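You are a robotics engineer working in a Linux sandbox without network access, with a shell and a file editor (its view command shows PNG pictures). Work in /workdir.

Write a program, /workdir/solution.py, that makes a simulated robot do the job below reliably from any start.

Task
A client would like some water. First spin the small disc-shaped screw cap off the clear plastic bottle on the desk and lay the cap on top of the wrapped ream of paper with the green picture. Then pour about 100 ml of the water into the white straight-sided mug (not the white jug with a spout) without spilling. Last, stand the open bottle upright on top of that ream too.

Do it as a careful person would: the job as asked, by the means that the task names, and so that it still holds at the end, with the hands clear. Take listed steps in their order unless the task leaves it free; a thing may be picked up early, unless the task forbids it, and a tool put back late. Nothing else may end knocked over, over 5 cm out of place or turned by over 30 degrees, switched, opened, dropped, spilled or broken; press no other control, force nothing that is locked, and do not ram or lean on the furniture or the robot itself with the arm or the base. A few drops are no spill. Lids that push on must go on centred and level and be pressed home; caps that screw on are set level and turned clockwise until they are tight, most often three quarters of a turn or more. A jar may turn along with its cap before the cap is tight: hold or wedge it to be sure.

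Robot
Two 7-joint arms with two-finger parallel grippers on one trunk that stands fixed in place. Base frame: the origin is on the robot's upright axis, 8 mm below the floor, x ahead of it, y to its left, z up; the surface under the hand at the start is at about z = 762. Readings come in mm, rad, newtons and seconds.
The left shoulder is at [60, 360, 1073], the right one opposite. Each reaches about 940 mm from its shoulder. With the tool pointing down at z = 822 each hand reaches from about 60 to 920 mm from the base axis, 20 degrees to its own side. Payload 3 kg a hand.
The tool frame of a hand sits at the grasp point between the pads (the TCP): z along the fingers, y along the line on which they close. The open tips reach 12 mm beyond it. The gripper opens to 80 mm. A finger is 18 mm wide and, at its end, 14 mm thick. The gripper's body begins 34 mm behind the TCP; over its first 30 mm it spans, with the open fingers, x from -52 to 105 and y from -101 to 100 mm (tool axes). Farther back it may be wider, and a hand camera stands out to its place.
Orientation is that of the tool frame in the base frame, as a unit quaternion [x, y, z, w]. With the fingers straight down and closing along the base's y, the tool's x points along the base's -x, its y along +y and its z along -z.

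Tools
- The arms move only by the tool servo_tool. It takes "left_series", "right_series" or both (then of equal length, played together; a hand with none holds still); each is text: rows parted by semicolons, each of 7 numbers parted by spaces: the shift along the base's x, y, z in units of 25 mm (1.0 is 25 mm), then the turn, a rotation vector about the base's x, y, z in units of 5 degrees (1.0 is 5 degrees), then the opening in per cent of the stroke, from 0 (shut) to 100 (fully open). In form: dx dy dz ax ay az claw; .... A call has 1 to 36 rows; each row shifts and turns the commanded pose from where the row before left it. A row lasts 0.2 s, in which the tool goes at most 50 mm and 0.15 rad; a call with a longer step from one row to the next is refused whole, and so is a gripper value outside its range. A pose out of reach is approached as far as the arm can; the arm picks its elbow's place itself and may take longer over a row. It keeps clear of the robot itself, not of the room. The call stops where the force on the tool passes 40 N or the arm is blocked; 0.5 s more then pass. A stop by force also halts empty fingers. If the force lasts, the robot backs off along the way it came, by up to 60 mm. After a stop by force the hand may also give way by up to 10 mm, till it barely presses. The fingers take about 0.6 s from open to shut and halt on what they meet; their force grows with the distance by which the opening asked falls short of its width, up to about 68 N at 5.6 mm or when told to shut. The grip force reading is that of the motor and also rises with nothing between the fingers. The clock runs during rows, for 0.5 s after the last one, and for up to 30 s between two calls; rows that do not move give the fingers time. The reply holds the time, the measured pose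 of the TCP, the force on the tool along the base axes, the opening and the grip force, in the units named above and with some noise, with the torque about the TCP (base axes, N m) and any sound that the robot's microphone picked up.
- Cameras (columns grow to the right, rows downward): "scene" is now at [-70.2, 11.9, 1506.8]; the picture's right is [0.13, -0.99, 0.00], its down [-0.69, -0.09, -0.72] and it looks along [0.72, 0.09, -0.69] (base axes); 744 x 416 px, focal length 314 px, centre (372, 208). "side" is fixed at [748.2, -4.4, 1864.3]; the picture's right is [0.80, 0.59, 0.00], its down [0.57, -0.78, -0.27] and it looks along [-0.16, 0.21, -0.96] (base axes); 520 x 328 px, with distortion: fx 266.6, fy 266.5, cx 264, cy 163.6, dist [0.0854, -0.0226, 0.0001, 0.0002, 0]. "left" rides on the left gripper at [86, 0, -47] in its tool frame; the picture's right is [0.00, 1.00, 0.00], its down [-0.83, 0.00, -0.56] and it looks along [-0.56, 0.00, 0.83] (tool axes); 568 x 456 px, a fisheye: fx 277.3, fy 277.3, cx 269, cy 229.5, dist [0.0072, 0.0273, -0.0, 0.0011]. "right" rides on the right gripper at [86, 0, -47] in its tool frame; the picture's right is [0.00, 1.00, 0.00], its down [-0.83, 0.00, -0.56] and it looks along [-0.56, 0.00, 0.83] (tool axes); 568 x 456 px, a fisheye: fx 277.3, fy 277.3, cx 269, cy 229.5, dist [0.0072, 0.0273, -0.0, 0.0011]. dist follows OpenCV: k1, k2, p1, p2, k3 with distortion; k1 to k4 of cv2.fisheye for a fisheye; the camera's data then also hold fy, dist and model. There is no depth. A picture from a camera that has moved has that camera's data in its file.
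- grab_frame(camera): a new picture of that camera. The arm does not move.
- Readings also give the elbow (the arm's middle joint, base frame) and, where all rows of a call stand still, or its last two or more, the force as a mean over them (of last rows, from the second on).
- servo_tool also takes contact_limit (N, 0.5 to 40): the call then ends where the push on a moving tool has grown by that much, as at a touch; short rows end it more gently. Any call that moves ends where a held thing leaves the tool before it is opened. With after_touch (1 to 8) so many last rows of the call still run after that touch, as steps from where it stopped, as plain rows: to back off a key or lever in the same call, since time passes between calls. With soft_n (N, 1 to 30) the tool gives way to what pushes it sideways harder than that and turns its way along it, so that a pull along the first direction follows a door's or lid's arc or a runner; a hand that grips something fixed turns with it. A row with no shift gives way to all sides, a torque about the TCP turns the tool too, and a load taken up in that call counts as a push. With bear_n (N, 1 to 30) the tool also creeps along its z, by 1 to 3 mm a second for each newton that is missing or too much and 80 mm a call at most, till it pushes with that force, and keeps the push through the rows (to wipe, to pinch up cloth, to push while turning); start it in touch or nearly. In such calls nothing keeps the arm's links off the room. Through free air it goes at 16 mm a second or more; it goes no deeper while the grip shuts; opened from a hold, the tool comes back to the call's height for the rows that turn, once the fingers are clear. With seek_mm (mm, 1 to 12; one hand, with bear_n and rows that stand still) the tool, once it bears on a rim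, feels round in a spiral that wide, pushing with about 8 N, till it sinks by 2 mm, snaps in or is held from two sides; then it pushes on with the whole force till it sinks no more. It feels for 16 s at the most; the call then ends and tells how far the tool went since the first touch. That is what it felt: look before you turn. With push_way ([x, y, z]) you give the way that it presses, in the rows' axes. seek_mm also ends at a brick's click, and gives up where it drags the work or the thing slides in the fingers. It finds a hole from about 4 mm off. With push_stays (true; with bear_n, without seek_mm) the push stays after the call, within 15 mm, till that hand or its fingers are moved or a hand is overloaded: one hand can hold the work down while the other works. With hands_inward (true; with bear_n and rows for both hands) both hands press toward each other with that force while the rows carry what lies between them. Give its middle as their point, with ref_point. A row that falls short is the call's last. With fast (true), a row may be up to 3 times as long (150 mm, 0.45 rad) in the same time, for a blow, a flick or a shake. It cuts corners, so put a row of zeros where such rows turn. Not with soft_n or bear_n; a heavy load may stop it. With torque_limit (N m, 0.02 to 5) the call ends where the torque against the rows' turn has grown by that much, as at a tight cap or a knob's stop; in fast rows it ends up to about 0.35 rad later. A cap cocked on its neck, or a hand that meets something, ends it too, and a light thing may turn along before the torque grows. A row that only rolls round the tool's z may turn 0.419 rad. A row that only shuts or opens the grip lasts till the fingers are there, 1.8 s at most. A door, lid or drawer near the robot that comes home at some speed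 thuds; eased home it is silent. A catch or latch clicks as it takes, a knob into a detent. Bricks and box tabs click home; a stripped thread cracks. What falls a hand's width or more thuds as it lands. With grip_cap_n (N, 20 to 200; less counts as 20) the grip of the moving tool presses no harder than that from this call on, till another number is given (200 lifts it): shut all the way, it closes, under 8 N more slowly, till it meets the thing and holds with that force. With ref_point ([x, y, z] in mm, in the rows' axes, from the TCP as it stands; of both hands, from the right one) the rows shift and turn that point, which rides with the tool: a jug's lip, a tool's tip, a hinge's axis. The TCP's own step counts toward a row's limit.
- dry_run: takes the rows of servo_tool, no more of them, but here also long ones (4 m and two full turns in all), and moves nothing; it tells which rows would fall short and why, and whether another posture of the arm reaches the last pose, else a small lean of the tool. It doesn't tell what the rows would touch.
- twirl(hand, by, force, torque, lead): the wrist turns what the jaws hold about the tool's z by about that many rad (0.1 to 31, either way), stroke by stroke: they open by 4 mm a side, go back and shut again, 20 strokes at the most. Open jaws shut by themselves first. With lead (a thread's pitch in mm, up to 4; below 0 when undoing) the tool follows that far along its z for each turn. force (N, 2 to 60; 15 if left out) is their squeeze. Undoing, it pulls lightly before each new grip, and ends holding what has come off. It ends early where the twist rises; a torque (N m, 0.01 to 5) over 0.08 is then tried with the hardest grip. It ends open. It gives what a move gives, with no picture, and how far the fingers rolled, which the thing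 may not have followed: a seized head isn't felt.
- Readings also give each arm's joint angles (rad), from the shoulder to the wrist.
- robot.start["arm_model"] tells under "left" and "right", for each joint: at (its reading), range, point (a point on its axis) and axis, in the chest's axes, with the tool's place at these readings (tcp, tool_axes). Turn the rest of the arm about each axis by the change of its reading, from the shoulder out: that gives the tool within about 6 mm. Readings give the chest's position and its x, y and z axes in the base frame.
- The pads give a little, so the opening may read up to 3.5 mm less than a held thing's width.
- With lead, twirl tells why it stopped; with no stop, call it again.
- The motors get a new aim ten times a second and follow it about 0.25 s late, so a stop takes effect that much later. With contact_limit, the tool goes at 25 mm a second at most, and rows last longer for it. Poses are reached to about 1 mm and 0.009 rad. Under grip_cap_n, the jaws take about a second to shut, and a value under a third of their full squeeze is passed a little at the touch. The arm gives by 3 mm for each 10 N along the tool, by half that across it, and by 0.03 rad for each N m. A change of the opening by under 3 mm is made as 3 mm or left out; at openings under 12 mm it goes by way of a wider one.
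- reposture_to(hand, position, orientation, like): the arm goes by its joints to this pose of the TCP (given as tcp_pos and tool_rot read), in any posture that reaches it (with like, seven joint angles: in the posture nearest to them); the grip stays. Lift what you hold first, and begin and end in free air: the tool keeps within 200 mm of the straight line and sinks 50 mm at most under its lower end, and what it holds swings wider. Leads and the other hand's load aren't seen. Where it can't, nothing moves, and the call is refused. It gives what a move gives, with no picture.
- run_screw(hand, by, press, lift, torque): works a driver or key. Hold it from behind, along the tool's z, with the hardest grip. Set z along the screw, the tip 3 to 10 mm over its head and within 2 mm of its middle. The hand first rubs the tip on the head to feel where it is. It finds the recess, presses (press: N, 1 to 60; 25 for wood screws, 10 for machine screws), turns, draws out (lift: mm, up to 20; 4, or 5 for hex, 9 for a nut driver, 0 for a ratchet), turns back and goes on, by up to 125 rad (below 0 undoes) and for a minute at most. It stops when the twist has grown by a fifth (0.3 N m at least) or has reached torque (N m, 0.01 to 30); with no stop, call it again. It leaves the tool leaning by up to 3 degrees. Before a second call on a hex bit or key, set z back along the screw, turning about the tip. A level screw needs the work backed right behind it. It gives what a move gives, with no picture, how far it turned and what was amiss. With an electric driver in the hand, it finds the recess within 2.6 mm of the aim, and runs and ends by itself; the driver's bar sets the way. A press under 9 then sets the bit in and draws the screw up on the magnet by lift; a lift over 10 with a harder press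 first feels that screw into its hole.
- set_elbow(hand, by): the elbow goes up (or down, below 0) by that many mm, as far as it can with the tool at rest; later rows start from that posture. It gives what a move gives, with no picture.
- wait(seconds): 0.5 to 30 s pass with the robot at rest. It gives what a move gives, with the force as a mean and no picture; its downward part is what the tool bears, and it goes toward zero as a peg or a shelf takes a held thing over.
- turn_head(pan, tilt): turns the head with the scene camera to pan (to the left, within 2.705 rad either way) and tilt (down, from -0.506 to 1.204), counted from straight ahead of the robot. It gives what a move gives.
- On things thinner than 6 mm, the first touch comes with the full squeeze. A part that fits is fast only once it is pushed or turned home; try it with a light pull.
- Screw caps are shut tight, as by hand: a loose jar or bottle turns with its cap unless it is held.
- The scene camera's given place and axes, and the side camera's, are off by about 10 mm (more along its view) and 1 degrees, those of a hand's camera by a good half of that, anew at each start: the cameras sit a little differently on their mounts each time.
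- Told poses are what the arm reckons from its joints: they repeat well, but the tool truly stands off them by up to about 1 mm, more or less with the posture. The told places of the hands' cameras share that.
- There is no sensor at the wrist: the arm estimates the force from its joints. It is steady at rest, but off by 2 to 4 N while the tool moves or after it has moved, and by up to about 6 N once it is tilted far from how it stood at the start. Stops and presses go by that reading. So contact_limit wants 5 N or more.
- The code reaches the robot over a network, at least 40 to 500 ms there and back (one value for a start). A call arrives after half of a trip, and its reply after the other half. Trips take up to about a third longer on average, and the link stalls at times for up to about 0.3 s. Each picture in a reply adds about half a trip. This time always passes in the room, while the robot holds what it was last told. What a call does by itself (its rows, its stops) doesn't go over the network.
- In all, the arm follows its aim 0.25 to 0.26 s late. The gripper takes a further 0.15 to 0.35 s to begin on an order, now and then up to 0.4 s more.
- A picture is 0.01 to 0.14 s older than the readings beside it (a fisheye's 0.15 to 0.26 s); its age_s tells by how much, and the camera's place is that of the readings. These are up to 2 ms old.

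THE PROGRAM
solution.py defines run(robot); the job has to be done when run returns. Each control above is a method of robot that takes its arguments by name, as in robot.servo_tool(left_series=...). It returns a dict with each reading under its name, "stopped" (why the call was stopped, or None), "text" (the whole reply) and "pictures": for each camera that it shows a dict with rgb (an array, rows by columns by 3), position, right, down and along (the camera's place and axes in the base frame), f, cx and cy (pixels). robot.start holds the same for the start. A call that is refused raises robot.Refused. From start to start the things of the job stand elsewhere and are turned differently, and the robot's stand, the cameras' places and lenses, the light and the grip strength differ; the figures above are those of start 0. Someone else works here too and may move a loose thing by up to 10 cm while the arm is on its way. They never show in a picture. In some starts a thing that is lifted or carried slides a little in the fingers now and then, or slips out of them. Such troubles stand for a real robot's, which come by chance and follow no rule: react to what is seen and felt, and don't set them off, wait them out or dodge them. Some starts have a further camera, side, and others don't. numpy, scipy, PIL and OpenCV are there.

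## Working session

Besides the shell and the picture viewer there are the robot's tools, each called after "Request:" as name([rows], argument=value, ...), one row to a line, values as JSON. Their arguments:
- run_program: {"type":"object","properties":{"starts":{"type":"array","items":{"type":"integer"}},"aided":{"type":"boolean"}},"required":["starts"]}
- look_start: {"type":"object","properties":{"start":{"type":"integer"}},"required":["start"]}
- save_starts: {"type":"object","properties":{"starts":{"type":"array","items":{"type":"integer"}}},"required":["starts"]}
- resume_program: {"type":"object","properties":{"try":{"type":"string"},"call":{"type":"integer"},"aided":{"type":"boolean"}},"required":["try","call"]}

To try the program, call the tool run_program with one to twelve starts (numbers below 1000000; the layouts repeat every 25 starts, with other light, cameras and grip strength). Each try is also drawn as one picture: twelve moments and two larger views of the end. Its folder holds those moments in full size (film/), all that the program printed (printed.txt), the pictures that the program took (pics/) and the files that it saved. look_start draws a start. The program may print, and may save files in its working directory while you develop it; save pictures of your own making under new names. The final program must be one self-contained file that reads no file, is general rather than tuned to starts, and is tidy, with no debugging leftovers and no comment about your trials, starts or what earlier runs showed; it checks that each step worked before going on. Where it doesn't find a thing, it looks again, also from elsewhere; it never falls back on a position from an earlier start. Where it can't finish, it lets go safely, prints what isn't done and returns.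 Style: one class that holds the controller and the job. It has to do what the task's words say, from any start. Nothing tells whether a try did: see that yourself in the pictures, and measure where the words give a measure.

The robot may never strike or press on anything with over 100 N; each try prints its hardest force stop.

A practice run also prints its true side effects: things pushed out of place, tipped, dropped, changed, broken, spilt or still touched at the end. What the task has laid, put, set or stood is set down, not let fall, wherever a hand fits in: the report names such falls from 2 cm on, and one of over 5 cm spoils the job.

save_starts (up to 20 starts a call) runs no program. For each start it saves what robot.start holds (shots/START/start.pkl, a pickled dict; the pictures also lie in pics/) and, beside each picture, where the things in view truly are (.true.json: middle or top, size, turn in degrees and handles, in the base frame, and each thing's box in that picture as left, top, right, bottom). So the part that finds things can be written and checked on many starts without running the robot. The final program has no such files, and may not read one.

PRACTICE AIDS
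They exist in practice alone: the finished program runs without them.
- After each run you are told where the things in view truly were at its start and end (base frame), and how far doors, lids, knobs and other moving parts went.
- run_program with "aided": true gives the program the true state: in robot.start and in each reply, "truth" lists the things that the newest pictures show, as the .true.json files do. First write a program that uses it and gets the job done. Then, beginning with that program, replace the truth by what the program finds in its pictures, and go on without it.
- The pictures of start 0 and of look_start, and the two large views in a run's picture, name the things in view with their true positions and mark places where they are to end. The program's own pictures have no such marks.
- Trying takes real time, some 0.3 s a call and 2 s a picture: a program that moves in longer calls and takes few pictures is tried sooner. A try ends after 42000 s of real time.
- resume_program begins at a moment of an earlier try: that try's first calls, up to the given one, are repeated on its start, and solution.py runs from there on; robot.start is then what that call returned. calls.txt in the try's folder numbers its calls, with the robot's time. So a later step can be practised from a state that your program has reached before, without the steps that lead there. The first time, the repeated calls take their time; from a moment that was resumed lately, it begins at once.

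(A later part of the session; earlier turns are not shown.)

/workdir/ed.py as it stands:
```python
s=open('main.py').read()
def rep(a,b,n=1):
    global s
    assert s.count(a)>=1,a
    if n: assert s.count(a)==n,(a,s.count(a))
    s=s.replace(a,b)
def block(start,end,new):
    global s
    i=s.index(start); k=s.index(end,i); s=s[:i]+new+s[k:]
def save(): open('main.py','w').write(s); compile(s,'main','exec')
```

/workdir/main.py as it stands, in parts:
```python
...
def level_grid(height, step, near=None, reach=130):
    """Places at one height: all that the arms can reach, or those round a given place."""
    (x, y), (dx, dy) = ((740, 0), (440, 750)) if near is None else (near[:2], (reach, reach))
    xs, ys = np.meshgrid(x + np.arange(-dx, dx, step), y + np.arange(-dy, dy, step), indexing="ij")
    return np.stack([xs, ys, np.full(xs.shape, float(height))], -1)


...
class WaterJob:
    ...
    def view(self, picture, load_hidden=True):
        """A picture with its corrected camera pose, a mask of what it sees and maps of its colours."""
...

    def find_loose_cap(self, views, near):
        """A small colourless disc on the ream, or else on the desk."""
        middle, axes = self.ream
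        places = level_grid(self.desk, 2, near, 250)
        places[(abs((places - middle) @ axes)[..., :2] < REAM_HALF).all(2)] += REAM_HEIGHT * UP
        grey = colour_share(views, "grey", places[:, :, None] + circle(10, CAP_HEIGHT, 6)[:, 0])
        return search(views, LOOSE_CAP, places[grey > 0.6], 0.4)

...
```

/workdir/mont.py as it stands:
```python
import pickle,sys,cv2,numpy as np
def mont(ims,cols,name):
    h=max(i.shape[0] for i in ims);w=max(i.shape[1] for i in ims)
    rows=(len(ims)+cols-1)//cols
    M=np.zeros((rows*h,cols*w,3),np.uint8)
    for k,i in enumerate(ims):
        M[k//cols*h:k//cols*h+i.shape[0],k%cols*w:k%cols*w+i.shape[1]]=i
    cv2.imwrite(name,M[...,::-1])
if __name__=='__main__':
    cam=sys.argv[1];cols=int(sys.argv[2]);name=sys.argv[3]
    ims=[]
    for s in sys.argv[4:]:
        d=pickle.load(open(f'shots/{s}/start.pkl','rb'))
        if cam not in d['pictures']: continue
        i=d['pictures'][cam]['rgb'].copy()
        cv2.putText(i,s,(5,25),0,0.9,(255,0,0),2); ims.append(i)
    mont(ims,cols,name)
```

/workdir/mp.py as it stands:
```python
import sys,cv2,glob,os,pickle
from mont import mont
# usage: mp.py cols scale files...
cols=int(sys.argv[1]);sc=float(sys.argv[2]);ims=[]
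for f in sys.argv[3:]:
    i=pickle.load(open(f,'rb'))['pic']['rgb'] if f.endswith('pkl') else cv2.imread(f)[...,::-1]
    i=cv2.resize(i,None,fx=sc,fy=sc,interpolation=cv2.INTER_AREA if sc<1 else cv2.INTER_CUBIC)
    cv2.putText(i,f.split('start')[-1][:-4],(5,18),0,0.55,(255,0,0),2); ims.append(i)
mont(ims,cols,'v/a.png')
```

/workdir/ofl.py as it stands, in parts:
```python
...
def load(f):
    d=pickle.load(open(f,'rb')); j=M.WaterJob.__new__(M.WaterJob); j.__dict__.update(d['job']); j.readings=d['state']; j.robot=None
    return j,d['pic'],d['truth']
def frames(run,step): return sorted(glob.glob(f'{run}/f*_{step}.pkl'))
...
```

Request:
run_program(starts=[200,201,202,203,204,205,206,207,208,209,210,211])

```text
start 200: the program ran to its end; ended at 306 s after 112 calls; force stops 0; side effects: none; picture: runs/029_start200/film.png
truly, at the start (base frame, mm): water bottle middle [542.0, 417.0, 862.0], turned -157.0 degrees; paper ream middle [757.0, 35.0, 789.0], turned -161.0 degrees; mug middle [723.0, 395.0, 810.0], turned -36.0 degrees; lid middle [542.0, 417.0, 958.0], turned -157.0 degrees; computer monitor power key middle [490.0, 732.0, 913.0], slid to -0.0 (shut 0.0, open 2.0)
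truly, at the end (base frame, mm): water bottle middle [755.0, 34.0, 914.0], turned -155.0 degrees; paper ream middle [757.0, 35.0, 789.0], turned -161.0 degrees; mug middle [723.0, 395.0, 810.0], turned -36.0 degrees; lid middle [655.0, 48.0, 821.0], turned 177.0 degrees; paper napkin middle [651.0, -277.0, 765.0], its own corners [[556.0, -207.0, 757.0], [550.0, -334.0, 759.0], [749.0, -342.0, 763.0], [754.0, -227.0, 765.0]], 97% lying open; milk jug middle [1017.0, 97.0, 813.0], turned 95.0 degrees; paper slip middle [843.0, -173.0, 763.0], its own corners [[815.0, -138.0, 763.0], [822.0, -213.0, 763.0], [872.0, -208.0, 763.0], [865.0, -133.0, 763.0]], 100% lying open
truly, parts that move: computer monitor power key slides from 0 (shut) to 2 (open) mm: -0 at the start, -0 to -0 on the way, -0 at the end; fee adding machine two key slides from 0 (shut) to 2 (open) mm: -0 at the start, -0 to -0 on the way, -0 at the end; fee adding machine three key slides from 0 (shut) to 2 (open) mm: -0 at the start, -0 to -0 on the way, -0 at the end; fee adding machine one key slides from 0 (shut) to 2 (open) mm: -0 at the start, -0 to -0 on the way, -0 at the end; fee adding machine reset key slides from 0 (shut) to 2 (open) mm: -0 at the start, -0 to -0 on the way, -0 at the end; fee adding machine five key slides from 0 (shut) to 2 (open) mm: -0 at the start, -0 to -0 on the way, -0 at the end; fee adding machine six key slides from 0 (shut) to 2 (open) mm: -0 at the start, -0 to -0 on the way, -0 at the end; fee adding machine four key slides from 0 (shut) to 2 (open) mm: -0 at the start, -0 to -0 on the way, -0 at the end
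Poured about 94 ml.
The job is done.

start 201: the program ran to its end; ended at 293 s after 112 calls; force stops 0; side effects: none; picture: runs/029_start201/film.png
truly, at the start (base frame, mm): water bottle middle [646.0, 215.0, 858.0], turned -133.0 degrees; paper ream middle [789.0, -113.0, 785.0], turned -95.0 degrees; mug middle [594.0, 39.0, 807.0], turned -93.0 degrees; lid middle [646.0, 215.0, 955.0], turned -133.0 degrees; computer monitor power key middle [531.0, 545.0, 909.0], slid to -0.0 (shut 0.0, open 2.0)
truly, at the end (base frame, mm): water bottle middle [770.0, -90.0, 910.0], turned -116.0 degrees; paper ream middle [789.0, -113.0, 785.0], turned -95.0 degrees; mug middle [594.0, 39.0, 807.0], turned -93.0 degrees; lid middle [740.0, -5.0, 817.0], turned -147.0 degrees; paper napkin middle [555.0, -477.0, 761.0], its own corners [[469.0, -394.0, 754.0], [446.0, -519.0, 756.0], [643.0, -554.0, 760.0], [664.0, -441.0, 762.0]], 97% lying open; milk jug middle [967.0, -156.0, 809.0], turned 87.0 degrees; paper slip middle [759.0, -399.0, 760.0], its own corners [[736.0, -361.0, 760.0], [732.0, -436.0, 760.0], [782.0, -438.0, 760.0], [786.0, -363.0, 760.0]], 100% lying open; fee adding machine one key middle [1035.0, 163.0, 782.0], slid to -0.0 (shut 0.0, open 2.0); fee adding machine two key middle [1039.0, 184.0, 782.0], slid to -0.0 (shut 0.0, open 2.0); fee adding machine four key middle [1054.0, 160.0, 782.0], slid to -0.0 (shut 0.0, open 2.0); fee adding machine three key middle [1043.0, 205.0, 782.0], slid to -0.0 (shut 0.0, open 2.0); fee adding machine five key middle [1058.0, 180.0, 782.0], slid to -0.0 (shut 0.0, open 2.0); fee adding machine seven key middle [1073.0, 156.0, 782.0], slid to -0.0 (shut 0.0, open 2.0); fee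 adding machine middle [1046.0, 201.0, 769.0], turned 79.0 degrees; fee adding machine six key middle [1062.0, 201.0, 782.0], slid to -0.0 (shut 0.0, open 2.0); fee adding machine eight key middle [1077.0, 177.0, 782.0], slid to -0.0 (shut 0.0, open 2.0)
truly, parts that move: computer monitor power key slides from 0 (shut) to 2 (open) mm: -0 at the start, -0 to -0 on the way, -0 at the end; fee adding machine one key slides from 0 (shut) to 2 (open) mm: -0 at the start, -0 to -0 on the way, -0 at the end; fee adding machine two key slides from 0 (shut) to 2 (open) mm: -0 at the start, -0 to -0 on the way, -0 at the end; fee adding machine three key slides from 0 (shut) to 2 (open) mm: -0 at the start, -0 to -0 on the way, -0 at the end; fee adding machine reset key slides from 0 (shut) to 2 (open) mm: -0 at the start, -0 to -0 on the way, -0 at the end; fee adding machine four key slides from 0 (shut) to 2 (open) mm: -0 at the start, -0 to -0 on the way, -0 at the end; fee adding machine five key slides from 0 (shut) to 2 (open) mm: -0 at the start, -0 to -0 on the way, -0 at the end; fee adding machine seven key slides from 0 (shut) to 2 (open) mm: -0 at the start, -0 to -0 on the way, -0 at the end
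Poured about 96 ml.
The job is done.

start 202: the program ran to its end; ended at 294 s after 112 calls; force stops 0; side effects: none; picture: runs/029_start202/film.png
truly, at the start (base frame, mm): water bottle middle [708.0, 329.0, 854.0], turned -129.0 degrees; paper ream middle [868.0, 9.0, 781.0], turned -91.0 degrees; mug middle [665.0, 149.0, 803.0], turned -89.0 degrees; lid middle [708.0, 329.0, 951.0], turned -129.0 degrees; computer monitor power key middle [575.0, 651.0, 905.0], slid to -0.0 (shut 0.0, open 2.0)
truly, at the end (base frame, mm): water bottle middle [846.0, 31.0, 906.0], turned -121.0 degrees; paper ream middle [868.0, 9.0, 781.0], turned -91.0 degrees; mug middle [665.0, 149.0, 803.0], turned -89.0 degrees; lid middle [820.0, 110.0, 813.0], turned -154.0 degrees; paper napkin middle [654.0, -368.0, 757.0], its own corners [[565.0, -290.0, 750.0], [548.0, -416.0, 752.0], [746.0, -440.0, 756.0], [761.0, -326.0, 758.0]], 97% lying open; milk jug middle [1049.0, -25.0, 805.0], turned 91.0 degrees; fee adding machine one key middle [1099.0, 298.0, 778.0], slid to -0.0 (shut 0.0, open 2.0); fee adding machine two key middle [1102.0, 319.0, 778.0], slid to -0.0 (shut 0.0, open 2.0); fee adding machine four key middle [1118.0, 295.0, 778.0], slid to -0.0 (shut 0.0, open 2.0); fee adding machine three key middle [1105.0, 339.0, 778.0], slid to -0.0 (shut 0.0, open 2.0); fee adding machine five key middle [1121.0, 316.0, 778.0], slid to -0.0 (shut 0.0, open 2.0); fee adding machine seven key middle [1138.0, 293.0, 778.0], slid to -0.0 (shut 0.0, open 2.0); fee adding machine middle [1108.0, 336.0, 765.0], turned 83.0 degrees; fee adding machine six key middle [1124.0, 337.0, 778.0], slid to -0.0 (shut 0.0, open 2.0); fee adding machine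 eight key middle [1140.0, 313.0, 778.0], slid to -0.0 (shut 0.0, open 2.0); fee adding machine clear key middle [1157.0, 290.0, 778.0], slid to -0.0 (shut 0.0, open 2.0)
truly, parts that move: computer monitor power key slides from 0 (shut) to 2 (open) mm: -0 at the start, -0 to -0 on the way, -0 at the end; fee adding machine one key slides from 0 (shut) to 2 (open) mm: -0 at the start, -0 to -0 on the way, -0 at the end; fee adding machine two key slides from 0 (shut) to 2 (open) mm: -0 at the start, -0 to -0 on the way, -0 at the end; fee adding machine three key slides from 0 (shut) to 2 (open) mm: -0 at the start, -0 to -0 on the way, -0 at the end; fee adding machine reset key slides from 0 (shut) to 2 (open) mm: -0 at the start, -0 to -0 on the way, -0 at the end; fee adding machine four key slides from 0 (shut) to 2 (open) mm: -0 at the start, -0 to -0 on the way, -0 at the end; fee adding machine five key slides from 0 (shut) to 2 (open) mm: -0 at the start, -0 to -0 on the way, -0 at the end; fee adding machine seven key slides from 0 (shut) to 2 (open) mm: -0 at the start, -0 to -0 on the way, -0 at the end
Poured about 96 ml.
The job is done.

start 203: the program ran to its end; ended at 331 s after 175 calls; force stops 0; side effects: none; picture: runs/029_start203/film.png
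truly, at the start (base frame, mm): water bottle middle [771.0, 196.0, 852.0], turned -58.0 degrees; paper ream middle [733.0, -105.0, 779.0], turned 179.0 degrees; mug middle [646.0, 229.0, 801.0], turned -68.0 degrees; computer monitor power key middle [459.0, 611.0, 903.0], slid to -0.0 (shut 0.0, open 2.0); lid middle [771.0, 196.0, 949.0], turned -58.0 degrees; computer monitor middle [722.0, 717.0, 1034.0], turned 26.0 degrees; paper slip middle [749.0, -316.0, 754.0], its own corners [[723.0, -279.0, 754.0], [725.0, -354.0, 754.0], [775.0, -353.0, 754.0], [773.0, -278.0, 754.0]], 100% lying open; milk jug middle [941.0, -60.0, 803.0], turned 91.0 degrees
truly, at the end (base frame, mm): 
truly, parts that move: computer monitor power key slides from 0 (shut) to 2 (open) mm: -0 at the start, -0 to -0 on the way, -0 at the end; fee adding machine one key slides from 0 (shut) to 2 (open) mm: -0 at the start, -0 to -0 on the way, -0 at the end; fee adding machine two key slides from 0 (shut) to 2 (open) mm: -0 at the start, -0 to -0 on the way, -0 at the end; fee adding machine four key slides from 0 (shut) to 2 (open) mm: -0 at the start, -0 to -0 on the way, -0 at the end; fee adding machine three key slides from 0 (shut) to 2 (open) mm: -0 at the start, -0 to -0 on the way, -0 at the end; fee adding machine five key slides from 0 (shut) to 2 (open) mm: -0 at the start, -0 to -0 on the way, -0 at the end; fee adding machine six key slides from 0 (shut) to 2 (open) mm: -0 at the start, -0 to -0 on the way, -0 at the end; fee adding machine seven key slides from 0 (shut) to 2 (open) mm: -0 at the start, -0 to -0 on the way, -0 at the end
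Trouble in 'lay cap': the right hand did not arrive: stopped in row 18 (left hand): the held thing left the tool; the commanded pose is now the measured one.
Trouble in 'lay cap': the left hand did not arrive: stopped in row 7 (left hand): the force on the tool changed by as much as was asked; the commanded pose now lies on the row's line, as far along as the tool got.
Trouble in 'lay cap': the left hand did not arrive: stopped in row 9 (left hand): the force on the tool changed by as much as was asked; the commanded pose now lies on the row's line, as far along as the tool got.
Trouble in 'lay cap': the left hand did not arrive: stopped in row 9 (left hand): the force on the tool changed by as much as was asked; the commanded pose now lies on the row's line, as far along as the tool got.
Poured about 113 ml.
Not done: lay the cap on the ream.

start 204: the program ran to its end; ended at 295 s after 112 calls; force stops 0; side effects: none; picture: runs/029_start204/film.png
truly, at the start (base frame, mm): water bottle middle [671.0, 381.0, 853.0], turned -126.0 degrees; paper ream middle [849.0, 71.0, 780.0], turned -88.0 degrees; mug middle [638.0, 199.0, 801.0], turned -86.0 degrees; lid middle [671.0, 381.0, 949.0], turned -126.0 degrees; computer monitor power key middle [520.0, 696.0, 904.0], slid to -0.0 (shut 0.0, open 2.0)
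truly, at the end (base frame, mm): water bottle middle [826.0, 83.0, 905.0], turned -120.0 degrees; paper ream middle [849.0, 71.0, 780.0], turned -88.0 degrees; mug middle [638.0, 199.0, 801.0], turned -86.0 degrees; lid middle [800.0, 160.0, 812.0], turned -144.0 degrees; paper napkin middle [657.0, -317.0, 756.0], its own corners [[563.0, -245.0, 748.0], [554.0, -371.0, 751.0], [753.0, -384.0, 754.0], [761.0, -269.0, 756.0]], 97% lying open; milk jug middle [1031.0, 48.0, 804.0], turned 94.0 degrees; fee adding machine one key middle [1063.0, 373.0, 777.0], slid to -0.0 (shut 0.0, open 2.0); fee adding machine two key middle [1065.0, 394.0, 777.0], slid to -0.0 (shut 0.0, open 2.0); fee adding machine four key middle [1083.0, 371.0, 777.0], slid to -0.0 (shut 0.0, open 2.0); fee adding machine three key middle [1066.0, 415.0, 777.0], slid to -0.0 (shut 0.0, open 2.0); fee adding machine five key middle [1084.0, 392.0, 777.0], slid to -0.0 (shut 0.0, open 2.0); notary seal press lever middle [1218.0, 135.0, 1005.0], turned to -0.0 degrees (shut 0.0, open 52.0); fee adding machine seven key middle [1102.0, 370.0, 777.0], slid to -0.0 (shut 0.0, open 2.0); fee adding machine middle [1070.0, 411.0, 764.0], turned 86.0 degrees; fee adding machine six key middle [1086.0, 413.0, 777.0], slid to -0.0 (shut 0.0, open 2.0); fee adding machine eight key middle [1103.0, 391.0, 777.0], slid to -0.0 (shut 0.0, open 2.0)
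truly, parts that move: computer monitor power key slides from 0 (shut) to 2 (open) mm: -0 at the start, -0 to -0 on the way, -0 at the end; fee adding machine one key slides from 0 (shut) to 2 (open) mm: -0 at the start, -0 to -0 on the way, -0 at the end; fee adding machine two key slides from 0 (shut) to 2 (open) mm: -0 at the start, -0 to -0 on the way, -0 at the end; fee adding machine three key slides from 0 (shut) to 2 (open) mm: -0 at the start, -0 to -0 on the way, -0 at the end; fee adding machine reset key slides from 0 (shut) to 2 (open) mm: -0 at the start, -0 to -0 on the way, -0 at the end; fee adding machine four key slides from 0 (shut) to 2 (open) mm: -0 at the start, -0 to -0 on the way, -0 at the end; fee adding machine five key slides from 0 (shut) to 2 (open) mm: -0 at the start, -0 to -0 on the way, -0 at the end; notary seal press lever turns from 0 (shut) to 52 (open) degrees: -0 at the start, -0 to -0 on the way, -0 at the end
Poured about 101 ml.
The job is done.

start 205: the program ran to its end; ended at 310 s after 116 calls; force stops 0; side effects: none; picture: runs/029_start205/film.png
truly, at the start (base frame, mm): water bottle middle [489.0, 487.0, 861.0], turned -114.0 degrees; paper ream middle [784.0, 61.0, 788.0], turned -70.0 degrees; mug middle [733.0, 377.0, 809.0], turned 40.0 degrees; lid middle [489.0, 487.0, 957.0], turned -114.0 degrees; computer monitor power key middle [429.0, 686.0, 912.0], slid to -0.0 (shut 0.0, open 2.0)
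truly, at the end (base frame, mm): water bottle middle [784.0, 55.0, 913.0], turned -122.0 degrees; paper ream middle [784.0, 61.0, 788.0], turned -70.0 degrees; mug middle [733.0, 377.0, 809.0], turned 40.0 degrees; lid middle [706.0, 131.0, 820.0], turned -150.0 degrees; paper napkin middle [621.0, -317.0, 764.0], its own corners [[524.0, -250.0, 756.0], [522.0, -377.0, 758.0], [721.0, -379.0, 762.0], [723.0, -264.0, 764.0]], 97% lying open; milk jug middle [975.0, 68.0, 812.0], turned 97.0 degrees; notary seal press lever middle [1157.0, 165.0, 1013.0], turned to -0.0 degrees (shut 0.0, open 52.0); paper slip middle [810.0, -207.0, 762.0], its own corners [[781.0, -173.0, 762.0], [790.0, -247.0, 762.0], [839.0, -241.0, 762.0], [830.0, -167.0, 762.0]], 100% lying open; fee adding machine middle [994.0, 433.0, 772.0], turned 89.0 degrees; notary seal press middle [1134.0, 163.0, 852.0], turned 97.0 degrees; pen middle [829.0, -454.0, 767.0], turned -89.0 degrees; notary seal press ram middle [1156.0, 165.0, 838.0], slid to -0.0 (shut 0.0, open 37.0); fee adding machine reset key middle [995.0, 471.0, 785.0], slid to -0.0 (shut 0.0, open 2.0)
truly, parts that move: computer monitor power key slides from 0 (shut) to 2 (open) mm: -0 at the start, -0 to -0 on the way, -0 at the end; fee adding machine one key slides from 0 (shut) to 2 (open) mm: -0 at the start, -0 to -0 on the way, -0 at the end; fee adding machine four key slides from 0 (shut) to 2 (open) mm: -0 at the start, -0 to -0 on the way, -0 at the end; fee adding machine two key slides from 0 (shut) to 2 (open) mm: -0 at the start, -0 to -0 on the way, -0 at the end; fee adding machine five key slides from 0 (shut) to 2 (open) mm: -0 at the start, -0 to -0 on the way, -0 at the end; fee adding machine seven key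 slides from 0 (shut) to 2 (open) mm: -0 at the start, -0 to -0 on the way, -0 at the end; fee adding machine three key slides from 0 (shut) to 2 (open) mm: -0 at the start, -0 to -0 on the way, -0 at the end; fee adding machine reset key slides from 0 (shut) to 2 (open) mm: -0 at the start, -0 to -0 on the way, -0 at the end
Poured about 102 ml.
The job is done.

start 206: the program ran to its end; ended at 260 s after 112 calls; force stops 0; side effects: none; picture: runs/029_start206/film.png
truly, at the start (base frame, mm): water bottle middle [827.0, 317.0, 854.0], turned 145.0 degrees; paper ream middle [784.0, -20.0, 781.0], turned 36.0 degrees; mug middle [593.0, 256.0, 802.0], turned 96.0 degrees; computer monitor power key middle [506.0, 623.0, 905.0], slid to -0.0 (shut 0.0, open 2.0); lid middle [827.0, 317.0, 950.0], turned 145.0 degrees; paper slip middle [863.0, -280.0, 755.0], its own corners [[835.0, -245.0, 755.0], [842.0, -320.0, 755.0], [892.0, -315.0, 755.0], [884.0, -240.0, 755.0]], 100% lying open; paper napkin middle [672.0, -385.0, 757.0], its own corners [[576.0, -316.0, 749.0], [570.0, -443.0, 751.0], [770.0, -449.0, 755.0], [775.0, -334.0, 757.0]], 97% lying open
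truly, at the end (base frame, mm): water bottle middle [762.0, -1.0, 906.0], turned 142.0 degrees; paper ream middle [784.0, -20.0, 781.0], turned 36.0 degrees; mug middle [593.0, 256.0, 802.0], turned 96.0 degrees; lid middle [684.0, -37.0, 813.0], turned 121.0 degrees; paper napkin middle [672.0, -385.0, 757.0], its own corners [[576.0, -316.0, 749.0], [570.0, -443.0, 751.0], [770.0, -449.0, 755.0], [775.0, -334.0, 757.0]], 97% lying open; milk jug middle [1035.0, -10.0, 805.0], turned 95.0 degrees; fee adding machine one key middle [1058.0, 316.0, 778.0], slid to -0.0 (shut 0.0, open 2.0)
truly, parts that move: computer monitor power key slides from 0 (shut) to 2 (open) mm: -0 at the start, -0 to -0 on the way, -0 at the end; fee adding machine one key slides from 0 (shut) to 2 (open) mm: -0 at the start, -0 to -0 on the way, -0 at the end; fee adding machine two key slides from 0 (shut) to 2 (open) mm: -0 at the start, -0 to -0 on the way, -0 at the end; fee adding machine three key slides from 0 (shut) to 2 (open) mm: -0 at the start, -0 to -0 on the way, -0 at the end; fee adding machine reset key slides from 0 (shut) to 2 (open) mm: -0 at the start, -0 to -0 on the way, -0 at the end; fee adding machine four key slides from 0 (shut) to 2 (open) mm: -0 at the start, -0 to -0 on the way, -0 at the end; fee adding machine five key slides from 0 (shut) to 2 (open) mm: -0 at the start, -0 to -0 on the way, -0 at the end; fee adding machine six key slides from 0 (shut) to 2 (open) mm: -0 at the start, -0 to -0 on the way, -0 at the end
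Poured about 96 ml.
The job is done.

start 207: the program ran to its end; ended at 314 s after 112 calls; force stops 0; side effects: none; picture: runs/029_start207/film.png
truly, at the start (base frame, mm): water bottle middle [729.0, 321.0, 866.0], turned -17.0 degrees; paper ream middle [784.0, 26.0, 793.0], turned -37.0 degrees; mug middle [570.0, 380.0, 814.0], turned 79.0 degrees; lid middle [729.0, 321.0, 962.0], turned -17.0 degrees; computer monitor power key middle [529.0, 670.0, 917.0], slid to -0.0 (shut 0.0, open 2.0)
truly, at the end (base frame, mm): water bottle middle [770.0, 35.0, 918.0], turned -5.0 degrees; paper ream middle [784.0, 26.0, 793.0], turned -37.0 degrees; mug middle [570.0, 380.0, 814.0], turned 79.0 degrees; lid middle [672.0, 52.0, 825.0], turned -41.0 degrees; paper napkin middle [721.0, -334.0, 769.0], its own corners [[624.0, -267.0, 761.0], [621.0, -394.0, 763.0], [821.0, -396.0, 767.0], [823.0, -281.0, 769.0]], 97% lying open; milk jug middle [1075.0, 51.0, 817.0], turned 97.0 degrees
truly, parts that move: computer monitor power key slides from 0 (shut) to 2 (open) mm: -0 at the start, -0 to -0 on the way, -0 at the end; fee adding machine one key slides from 0 (shut) to 2 (open) mm: -0 at the start, -0 to -0 on the way, -0 at the end; fee adding machine two key slides from 0 (shut) to 2 (open) mm: -0 at the start, -0 to -0 on the way, -0 at the end; fee adding machine three key slides from 0 (shut) to 2 (open) mm: -0 at the start, -0 to -0 on the way, -0 at the end; fee adding machine four key slides from 0 (shut) to 2 (open) mm: -0 at the start, -0 to -0 on the way, -0 at the end; fee adding machine five key slides from 0 (shut) to 2 (open) mm: -0 at the start, -0 to -0 on the way, -0 at the end; fee adding machine reset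 key slides from 0 (shut) to 2 (open) mm: -0 at the start, -0 to -0 on the way, -0 at the end; fee adding machine six key slides from 0 (shut) to 2 (open) mm: -0 at the start, -0 to -0 on the way, -0 at the end
Poured about 98 ml.
The job is done.

start 208: the program ran to its end; ended at 271 s after 112 calls; force stops 0; side effects: none; picture: runs/029_start208/film.png
truly, at the start (base frame, mm): water bottle middle [534.0, 346.0, 868.0], turned -123.0 degrees; paper ream middle [728.0, 45.0, 795.0], turned -85.0 degrees; mug middle [511.0, 162.0, 816.0], turned -83.0 degrees; lid middle [534.0, 346.0, 964.0], turned -123.0 degrees; computer monitor power key middle [367.0, 652.0, 919.0], slid to -0.0 (shut 0.0, open 2.0); milk jug middle [911.0, 31.0, 819.0], turned 97.0 degrees; paper slip middle [745.0, -243.0, 769.0], its own corners [[716.0, -209.0, 769.0], [724.0, -283.0, 769.0], [774.0, -277.0, 769.0], [765.0, -203.0, 769.0]], 100% lying open; computer monitor middle [619.0, 783.0, 1050.0], turned 31.0 degrees
truly, at the end (base frame, mm): water bottle middle [728.0, 45.0, 920.0], turned -112.0 degrees; paper ream middle [728.0, 45.0, 795.0], turned -85.0 degrees; mug middle [511.0, 162.0, 816.0], turned -83.0 degrees; lid middle [679.0, 133.0, 827.0], turned -143.0 degrees; paper napkin middle [556.0, -352.0, 771.0], its own corners [[458.0, -285.0, 763.0], [456.0, -412.0, 766.0], [655.0, -414.0, 769.0], [657.0, -299.0, 771.0]], 97% lying open; milk jug middle [911.0, 31.0, 819.0], turned 97.0 degrees; paper slip middle [745.0, -243.0, 769.0], its own corners [[716.0, -209.0, 769.0], [724.0, -283.0, 769.0], [774.0, -277.0, 769.0], [765.0, -203.0, 769.0]], 100% lying open; notary seal press lever middle [1093.0, 128.0, 1020.0], turned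 to -0.0 degrees (shut 0.0, open 52.0); pen middle [763.0, -490.0, 774.0], turned -89.0 degrees; fee adding machine middle [932.0, 396.0, 779.0], turned 89.0 degrees; notary seal press middle [1070.0, 125.0, 859.0], turned 97.0 degrees; notary seal press ram middle [1092.0, 128.0, 845.0], slid to -0.0 (shut 0.0, open 37.0)
truly, parts that move: computer monitor power key slides from 0 (shut) to 2 (open) mm: -0 at the start, -0 to -0 on the way, -0 at the end; fee adding machine one key slides from 0 (shut) to 2 (open) mm: -0 at the start, -0 to -0 on the way, -0 at the end; fee adding machine two key slides from 0 (shut) to 2 (open) mm: -0 at the start, -0 to -0 on the way, -0 at the end; fee adding machine four key slides from 0 (shut) to 2 (open) mm: -0 at the start, -0 to -0 on the way, -0 at the end; fee adding machine three key slides from 0 (shut) to 2 (open) mm: -0 at the start, -0 to -0 on the way, -0 at the end; fee adding machine five key slides from 0 (shut) to 2 (open) mm: -0 at the start, -0 to -0 on the way, -0 at the end; fee adding machine six key slides from 0 (shut) to 2 (open) mm: -0 at the start, -0 to -0 on the way, -0 at the end; fee adding machine seven key slides from 0 (shut) to 2 (open) mm: -0 at the start, -0 to -0 on the way, -0 at the end
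Poured about 95 ml.
The job is done.

start 209: the program ran to its end; ended at 318 s after 128 calls; force stops 0; side effects: none; picture: runs/029_start209/film.png
truly, at the start (base frame, mm): water bottle middle [668.0, 416.0, 853.0], turned -123.0 degrees; paper ream middle [862.0, 115.0, 780.0], turned -85.0 degrees; mug middle [645.0, 232.0, 801.0], turned -83.0 degrees; lid middle [668.0, 416.0, 949.0], turned -123.0 degrees; computer monitor power key middle [501.0, 722.0, 904.0], slid to -0.0 (shut 0.0, open 2.0)
truly, at the end (base frame, mm): water bottle middle [841.0, 133.0, 905.0], turned -116.0 degrees; paper ream middle [862.0, 115.0, 780.0], turned -85.0 degrees; mug middle [645.0, 232.0, 801.0], turned -83.0 degrees; lid middle [800.0, 215.0, 812.0], turned -141.0 degrees; paper napkin middle [690.0, -282.0, 756.0], its own corners [[592.0, -215.0, 748.0], [590.0, -342.0, 750.0], [789.0, -344.0, 754.0], [792.0, -229.0, 756.0]], 97% lying open; milk jug middle [1045.0, 101.0, 804.0], turned 97.0 degrees; fee adding machine one key middle [1060.0, 427.0, 776.0], slid to -0.0 (shut 0.0, open 2.0); fee adding machine two key middle [1061.0, 448.0, 776.0], slid to -0.0 (shut 0.0, open 2.0); fee adding machine four key middle [1080.0, 427.0, 776.0], slid to -0.0 (shut 0.0, open 2.0); notary seal press lever middle [1227.0, 198.0, 1004.0], turned to -0.0 degrees (shut 0.0, open 52.0); fee adding machine three key middle [1061.0, 469.0, 776.0], slid to -0.0 (shut 0.0, open 2.0); fee adding machine five key middle [1080.0, 448.0, 776.0], slid to -0.0 (shut 0.0, open 2.0); fee adding machine seven key middle [1099.0, 426.0, 776.0], slid to -0.0 (shut 0.0, open 2.0); fee adding machine middle [1065.0, 466.0, 764.0], turned 89.0 degrees;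 fee adding machine six key middle [1081.0, 469.0, 776.0], slid to -0.0 (shut 0.0, open 2.0); fee adding machine eight key middle [1100.0, 447.0, 776.0], slid to -0.0 (shut 0.0, open 2.0)
truly, parts that move: computer monitor power key slides from 0 (shut) to 2 (open) mm: -0 at the start, -0 to -0 on the way, -0 at the end; fee adding machine one key slides from 0 (shut) to 2 (open) mm: -0 at the start, -0 to -0 on the way, -0 at the end; fee adding machine two key slides from 0 (shut) to 2 (open) mm: -0 at the start, -0 to -0 on the way, -0 at the end; fee adding machine three key slides from 0 (shut) to 2 (open) mm: -0 at the start, -0 to -0 on the way, -0 at the end; fee adding machine reset key slides from 0 (shut) to 2 (open) mm: -0 at the start, -0 to -0 on the way, -0 at the end; fee adding machine four key slides from 0 (shut) to 2 (open) mm: -0 at the start, -0 to -0 on the way, -0 at the end; fee adding machine five key slides from 0 (shut) to 2 (open) mm: -0 at the start, -0 to -0 on the way, -0 at the end; fee adding machine seven key slides from 0 (shut) to 2 (open) mm: -0 at the start, -0 to -0 on the way, -0 at the end
Poured about 101 ml.
The job is done.

start 210: the program ran to its end; ended at 317 s after 112 calls; force stops 0; side effects: none; picture: runs/029_start210/film.png
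truly, at the start (base frame, mm): water bottle middle [630.0, 402.0, 857.0], turned -125.0 degrees; paper ream middle [815.0, 96.0, 784.0], turned -87.0 degrees; mug middle [601.0, 219.0, 805.0], turned -85.0 degrees; lid middle [630.0, 402.0, 953.0], turned -125.0 degrees; computer monitor power key middle [471.0, 713.0, 908.0], slid to -0.0 (shut 0.0, open 2.0)
truly, at the end (base frame, mm): water bottle middle [801.0, 98.0, 909.0], turned -115.0 degrees; paper ream middle [815.0, 96.0, 784.0], turned -87.0 degrees; mug middle [601.0, 219.0, 805.0], turned -85.0 degrees; lid middle [763.0, 186.0, 816.0], turned -144.0 degrees; paper napkin middle [632.0, -296.0, 760.0], its own corners [[536.0, -226.0, 752.0], [530.0, -353.0, 755.0], [729.0, -361.0, 758.0], [735.0, -246.0, 760.0]], 97% lying open; milk jug middle [997.0, 77.0, 808.0], turned 95.0 degrees; fee adding machine one key middle [1022.0, 402.0, 781.0], slid to -0.0 (shut 0.0, open 2.0); fee adding machine two key middle [1023.0, 423.0, 781.0], slid to -0.0 (shut 0.0, open 2.0); fee adding machine four key middle [1041.0, 401.0, 781.0], slid to -0.0 (shut 0.0, open 2.0); fee adding machine three key middle [1024.0, 444.0, 781.0], slid to -0.0 (shut 0.0, open 2.0); fee adding machine five key middle [1043.0, 422.0, 781.0], slid to -0.0 (shut 0.0, open 2.0); fee adding machine seven key middle [1061.0, 400.0, 781.0], slid to -0.0 (shut 0.0, open 2.0); notary seal press lever middle [1182.0, 169.0, 1009.0], turned to -0.0 degrees (shut 0.0, open 52.0); fee adding machine middle [1028.0, 441.0, 768.0], turned 87.0 degrees; fee adding machine six key middle [1044.0, 443.0, 781.0], slid to -0.0 (shut 0.0, open 2.0); fee adding machine eight key middle [1062.0, 421.0, 781.0], slid to -0.0 (shut 0.0, open 2.0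)
truly, parts that move: computer monitor power key slides from 0 (shut) to 2 (open) mm: -0 at the start, -0 to -0 on the way, -0 at the end; fee adding machine one key slides from 0 (shut) to 2 (open) mm: -0 at the start, -0 to -0 on the way, -0 at the end; fee adding machine two key slides from 0 (shut) to 2 (open) mm: -0 at the start, -0 to -0 on the way, -0 at the end; fee adding machine three key slides from 0 (shut) to 2 (open) mm: -0 at the start, -0 to -0 on the way, -0 at the end; fee adding machine reset key slides from 0 (shut) to 2 (open) mm: -0 at the start, -0 to -0 on the way, -0 at the end; notary seal press lever turns from 0 (shut) to 52 (open) degrees: -0 at the start, -0 to -0 on the way, -0 at the end; fee adding machine four key slides from 0 (shut) to 2 (open) mm: -0 at the start, -0 to -0 on the way, -0 at the end; fee adding machine five key slides from 0 (shut) to 2 (open) mm: -0 at the start, -0 to -0 on the way, -0 at the end
Poured about 96 ml.
The job is done.

start 211: the program ran to its end; ended at 302 s after 116 calls; force stops 0; side effects: none; picture: runs/029_start211/film.png
truly, at the start (base frame, mm): water bottle middle [515.0, 277.0, 868.0], turned -92.0 degrees; paper ream middle [774.0, -67.0, 795.0], turned -93.0 degrees; mug middle [748.0, 174.0, 816.0], turned 25.0 degrees; lid middle [515.0, 277.0, 964.0], turned -92.0 degrees; computer monitor power key middle [494.0, 581.0, 919.0], slid to -0.0 (shut 0.0, open 2.0); computer monitor middle [760.0, 679.0, 1050.0], turned 24.0 degrees; home buying leaflet middle [608.0, 621.0, 769.0], its own corners [[565.0, 743.0, 769.0], [508.0, 541.0, 769.0], [650.0, 500.0, 769.0], [708.0, 702.0, 769.0]], 100% lying open; keyboard lead middle [544.0, 694.0, 762.0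]
truly, at the end (base frame, mm): water bottle middle [750.0, -51.0, 920.0], turned -71.0 degrees; paper ream middle [774.0, -67.0, 795.0], turned -93.0 degrees; mug middle [748.0, 174.0, 816.0], turned 25.0 degrees; lid middle [734.0, 26.0, 827.0], turned -104.0 degrees; paper napkin middle [553.0, -439.0, 771.0], its own corners [[465.0, -360.0, 763.0], [446.0, -485.0, 766.0], [643.0, -513.0, 769.0], [660.0, -399.0, 771.0]], 97% lying open; paper slip middle [754.0, -355.0, 769.0], its own corners [[730.0, -317.0, 769.0], [729.0, -392.0, 769.0], [779.0, -392.0, 769.0], [780.0, -317.0, 769.0]], 100% lying open; milk jug middle [954.0, -104.0, 819.0], turned 89.0 degrees; fee adding machine one key middle [1011.0, 217.0, 792.0], slid to -0.0 (shut 0.0, open 2.0); fee adding machine two key middle [1014.0, 238.0, 792.0], slid to -0.0 (shut 0.0, open 2.0); fee adding machine four key middle [1030.0, 214.0, 792.0], slid to -0.0 (shut 0.0, open 2.0); fee adding machine three key middle [1017.0, 259.0, 792.0], slid to -0.0 (shut 0.0, open 2.0); fee adding machine five key middle [1033.0, 235.0, 792.0], slid to -0.0 (shut 0.0, open 2.0); fee adding machine seven key middle [1049.0, 212.0, 792.0], slid to -0.0 (shut 0.0, open 2.0); notary seal press lever middle [1147.0, -31.0, 1020.0], turned to -0.0 degrees (shut 0.0, open 52.0); fee adding machine middle [1021.0, 255.0, 779.0], turned 81.0 degrees; fee adding machine six key middle [1037.0, 256.0, 792.0], slid to -0.0 (shut 0.0, open 2.0)
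truly, parts that move: computer monitor power key slides from 0 (shut) to 2 (open) mm: -0 at the start, -0 to -0 on the way, -0 at the end; notary seal press lever turns from 0 (shut) to 52 (open) degrees: -0 at the start, -0 to -0 on the way, -0 at the end; fee adding machine one key slides from 0 (shut) to 2 (open) mm: -0 at the start, -0 to -0 on the way, -0 at the end; fee adding machine four key slides from 0 (shut) to 2 (open) mm: -0 at the start, -0 to -0 on the way, -0 at the end; fee adding machine two key slides from 0 (shut) to 2 (open) mm: -0 at the start, -0 to -0 on the way, -0 at the end; fee adding machine five key slides from 0 (shut) to 2 (open) mm: -0 at the start, -0 to -0 on the way, -0 at the end; fee adding machine seven key slides from 0 (shut) to 2 (open) mm: -0 at the start, -0 to -0 on the way, -0 at the end; fee adding machine three key slides from 0 (shut) to 2 (open) mm: -0 at the start, -0 to -0 on the way, -0 at the end
Poured about 99 ml.
The job is done.
```

View /workdir/runs/029_start203/film.png

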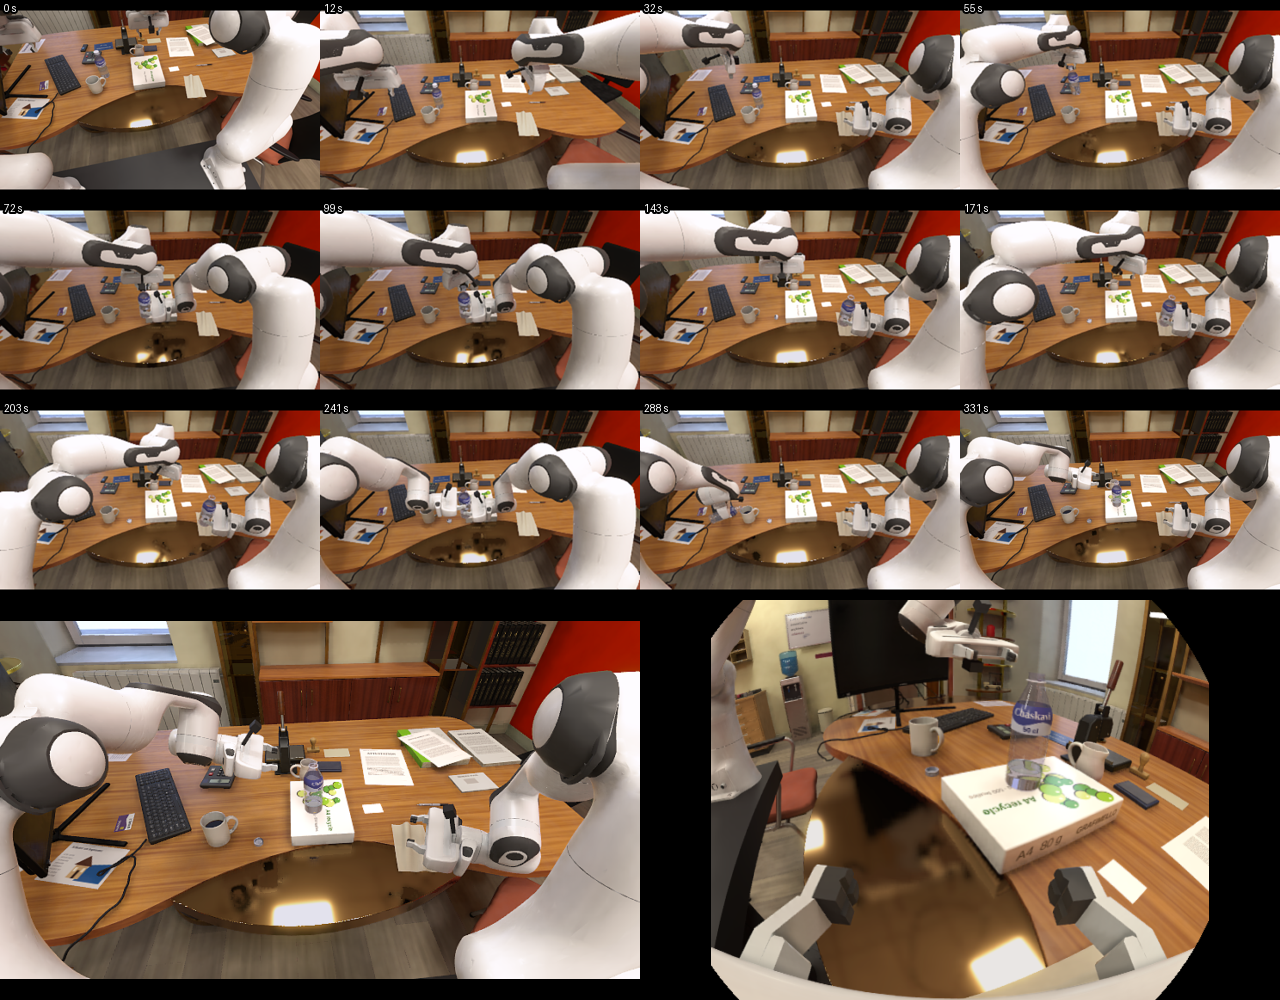

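```bash
cd /workdir && ls runs/029_start203/pics | grep png | tr '\n' ' '; sed -n 44,70p runs/029_start203/calls.txt | tr '\n' ';'
```

```text
000_left.png 000_right.png 000_scene.png 000_side.png 005_scene.png 012_left.png 014_left.png 017_left.png 020_left.png 024_left.png 027_left.png 030_left.png 038_left.png 048_left.png 050_left.png 067_left.png 070_left.png 075_left.png 078_left.png 081_left.png 085_left.png 093_left.png 096_left.png 100_left.png 103_left.png 107_left.png 110_left.png 118_left.png 121_left.png 125_left.png 129_left.png 132_left.png 135_left.png 145_left.png 147_left.png 162_left.png 165_left.png 167_left.png 172_left.png 176_left.png 181_left.png 185_left.png 191_left.png 194_left.png 197_left.png 204_left.png 44 133.2 s twirl;45 135.4 s servo_tool;46 138.8 s servo_tool;47 142.7 s servo_tool;48 144.1 s servo_tool;49 144.2 s dry_run;50 146.8 s servo_tool;51 146.8 s grab_frame;52 147.0 s dry_run;53 148.6 s servo_tool;54 148.7 s grab_frame;55 151.2 s servo_tool;56 151.2 s dry_run;57 152.8 s servo_tool;58 152.9 s grab_frame;59 153.0 s dry_run;60 154.6 s servo_tool;61 154.7 s grab_frame;62 155.7 s dry_run;63 158.5 s servo_tool;64 158.5 s grab_frame;65 158.7 s dry_run;66 160.3 s servo_tool;67 160.3 s grab_frame;68 162.5 s servo_tool;69 164.4 s servo_tool;70 165.8 s servo_tool;
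```

```bash
cd /workdir && python3 mp.py 3 1 runs/029_start203/pics/{075,078,081,085,107,110}_left.png
```

```text
(no output)
```

View /workdir/v/a.png

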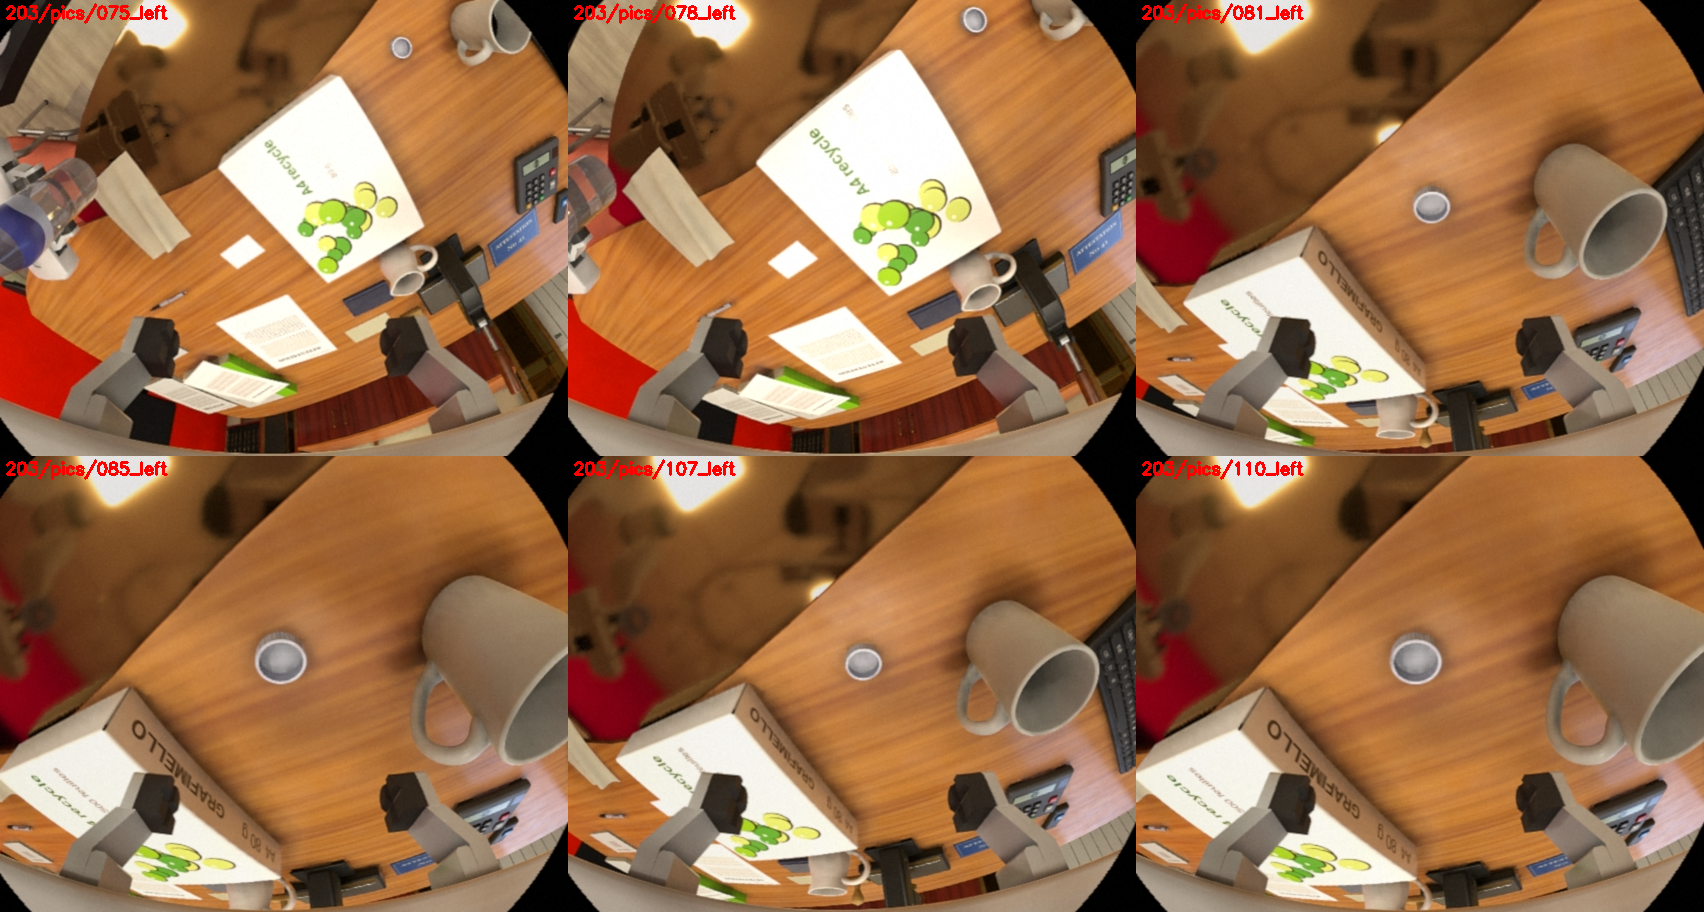

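```bash
cd /workdir && cp main.py main_v3.py && python3 - <<'E'
from ed import *
rep('''    def find_loose_cap(self, views, near):''','''    def find_loose_cap(self, views, near=None):''')
rep("places = level_grid(self.desk, 2, near, 250)","places = level_grid(self.desk, 2.5, near)")
save()
E
cat > off4.py <<'E'
from ofl import *
import sys,time,resource
fe=M.fit_edges; sc=[]
def fit(*a):
    x,s=fe(*a); sc.append((x,s)); return x,s
M.fit_edges=fit
for run in sorted(glob.glob(sys.argv[1])):
    j,_,T=load(frames(run,'liftbottle')[0]); vs=[j.view(load(f)[1]) for f in frames(run,'survey')]; sc.clear(); t=time.time()
    for k in (2,3,4): j.find_loose_cap(vs[:k][-int(sys.argv[2]):])
    print(run[5:],*[f"{s:.2f}{x[:2].round()}" for x,s in sc],round(time.time()-t),resource.getrusage(0).ru_maxrss//1000,flush=True)
E
python3 off4.py 'runs/026_*' 2 > o1.txt & python3 off4.py 'runs/026_*' 4 > o2.txt; wait; cat o1.txt; echo; cat o2.txt
```

```text
026_start10 0.51[994. 410.] 0.37[795. 711.] 0.33[994. 460.] 4 376
026_start108 0.48[1106. -348.] 0.35[ 697. -210.] 0.47[ 945. -604.] 4 384
026_start11 0.54[989. 272.] 0.40[1017. -176.] 0.34[984. 274.] 4 387
026_start14 0.44[1027.  375.] 0.34[819. 670.] 0.30[1025.  372.] 4 414
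026_start4 0.61[1032.  380.] 0.39[841. 683.] 0.35[1030.  377.] 4 414
026_start50 0.55[1010.  427.] 0.44[812. 722.] 0.33[1008.  423.] 3 414
026_start52 0.40[935.  84.] 0.40[1141.  -81.] 0.42[1067.  305.] 3 414
026_start54 0.54[1036.  381.] 0.34[785. 669.] 0.39[1033.  377.] 4 414
026_start59 0.57[1031.  433.] 0.43[823. 727.] 0.34[1029.  430.] 3 414
026_start61 0.61[981. 226.] 0.42[1019. -172.] 0.31[986. 274.] 4 414
026_start63 0.61[1022.  220.] 0.43[1027. -236.] 0.35[1016.  220.] 5 414
026_start83 0.46[1043. -426.] 0.34[920. -82.] 0.42[1074. -391.] 5 414

026_start10 0.51[994. 410.] 0.38[994. 410.] 0.44[994. 458.] 6 377
026_start108 0.48[1106. -348.] 0.24[1152.  328.] 0.39[ 944. -604.] 7 382
026_start11 0.54[989. 272.] 0.52[987. 272.] 0.45[985. 274.] 5 413
026_start14 0.44[1027.  375.] 0.45[991. 360.] 0.40[1024.  373.] 5 413
026_start4 0.61[1032.  380.] 0.45[1031.  380.] 0.45[1034.  427.] 7 413
026_start50 0.55[1010.  427.] 0.45[808. 724.] 0.42[1008.  474.] 6 413
026_start52 0.40[935.  84.] 0.32[831. 609.] 0.52[1068.  305.] 5 413
026_start54 0.54[1036.  381.] 0.41[ 934. -596.] 0.48[1033.  379.] 5 413
026_start59 0.57[1031.  433.] 0.43[1030.  433.] 0.51[1028.  432.] 4 413
026_start61 0.61[981. 226.] 0.58[981. 226.] 0.50[980. 225.] 4 413
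026_start63 0.61[1022.  220.] 0.51[1015.  222.] 0.50[1014.  222.] 5 413
026_start83 0.46[1043. -426.] 0.34[1087.  224.] 0.50[1037. -427.] 7 413
```

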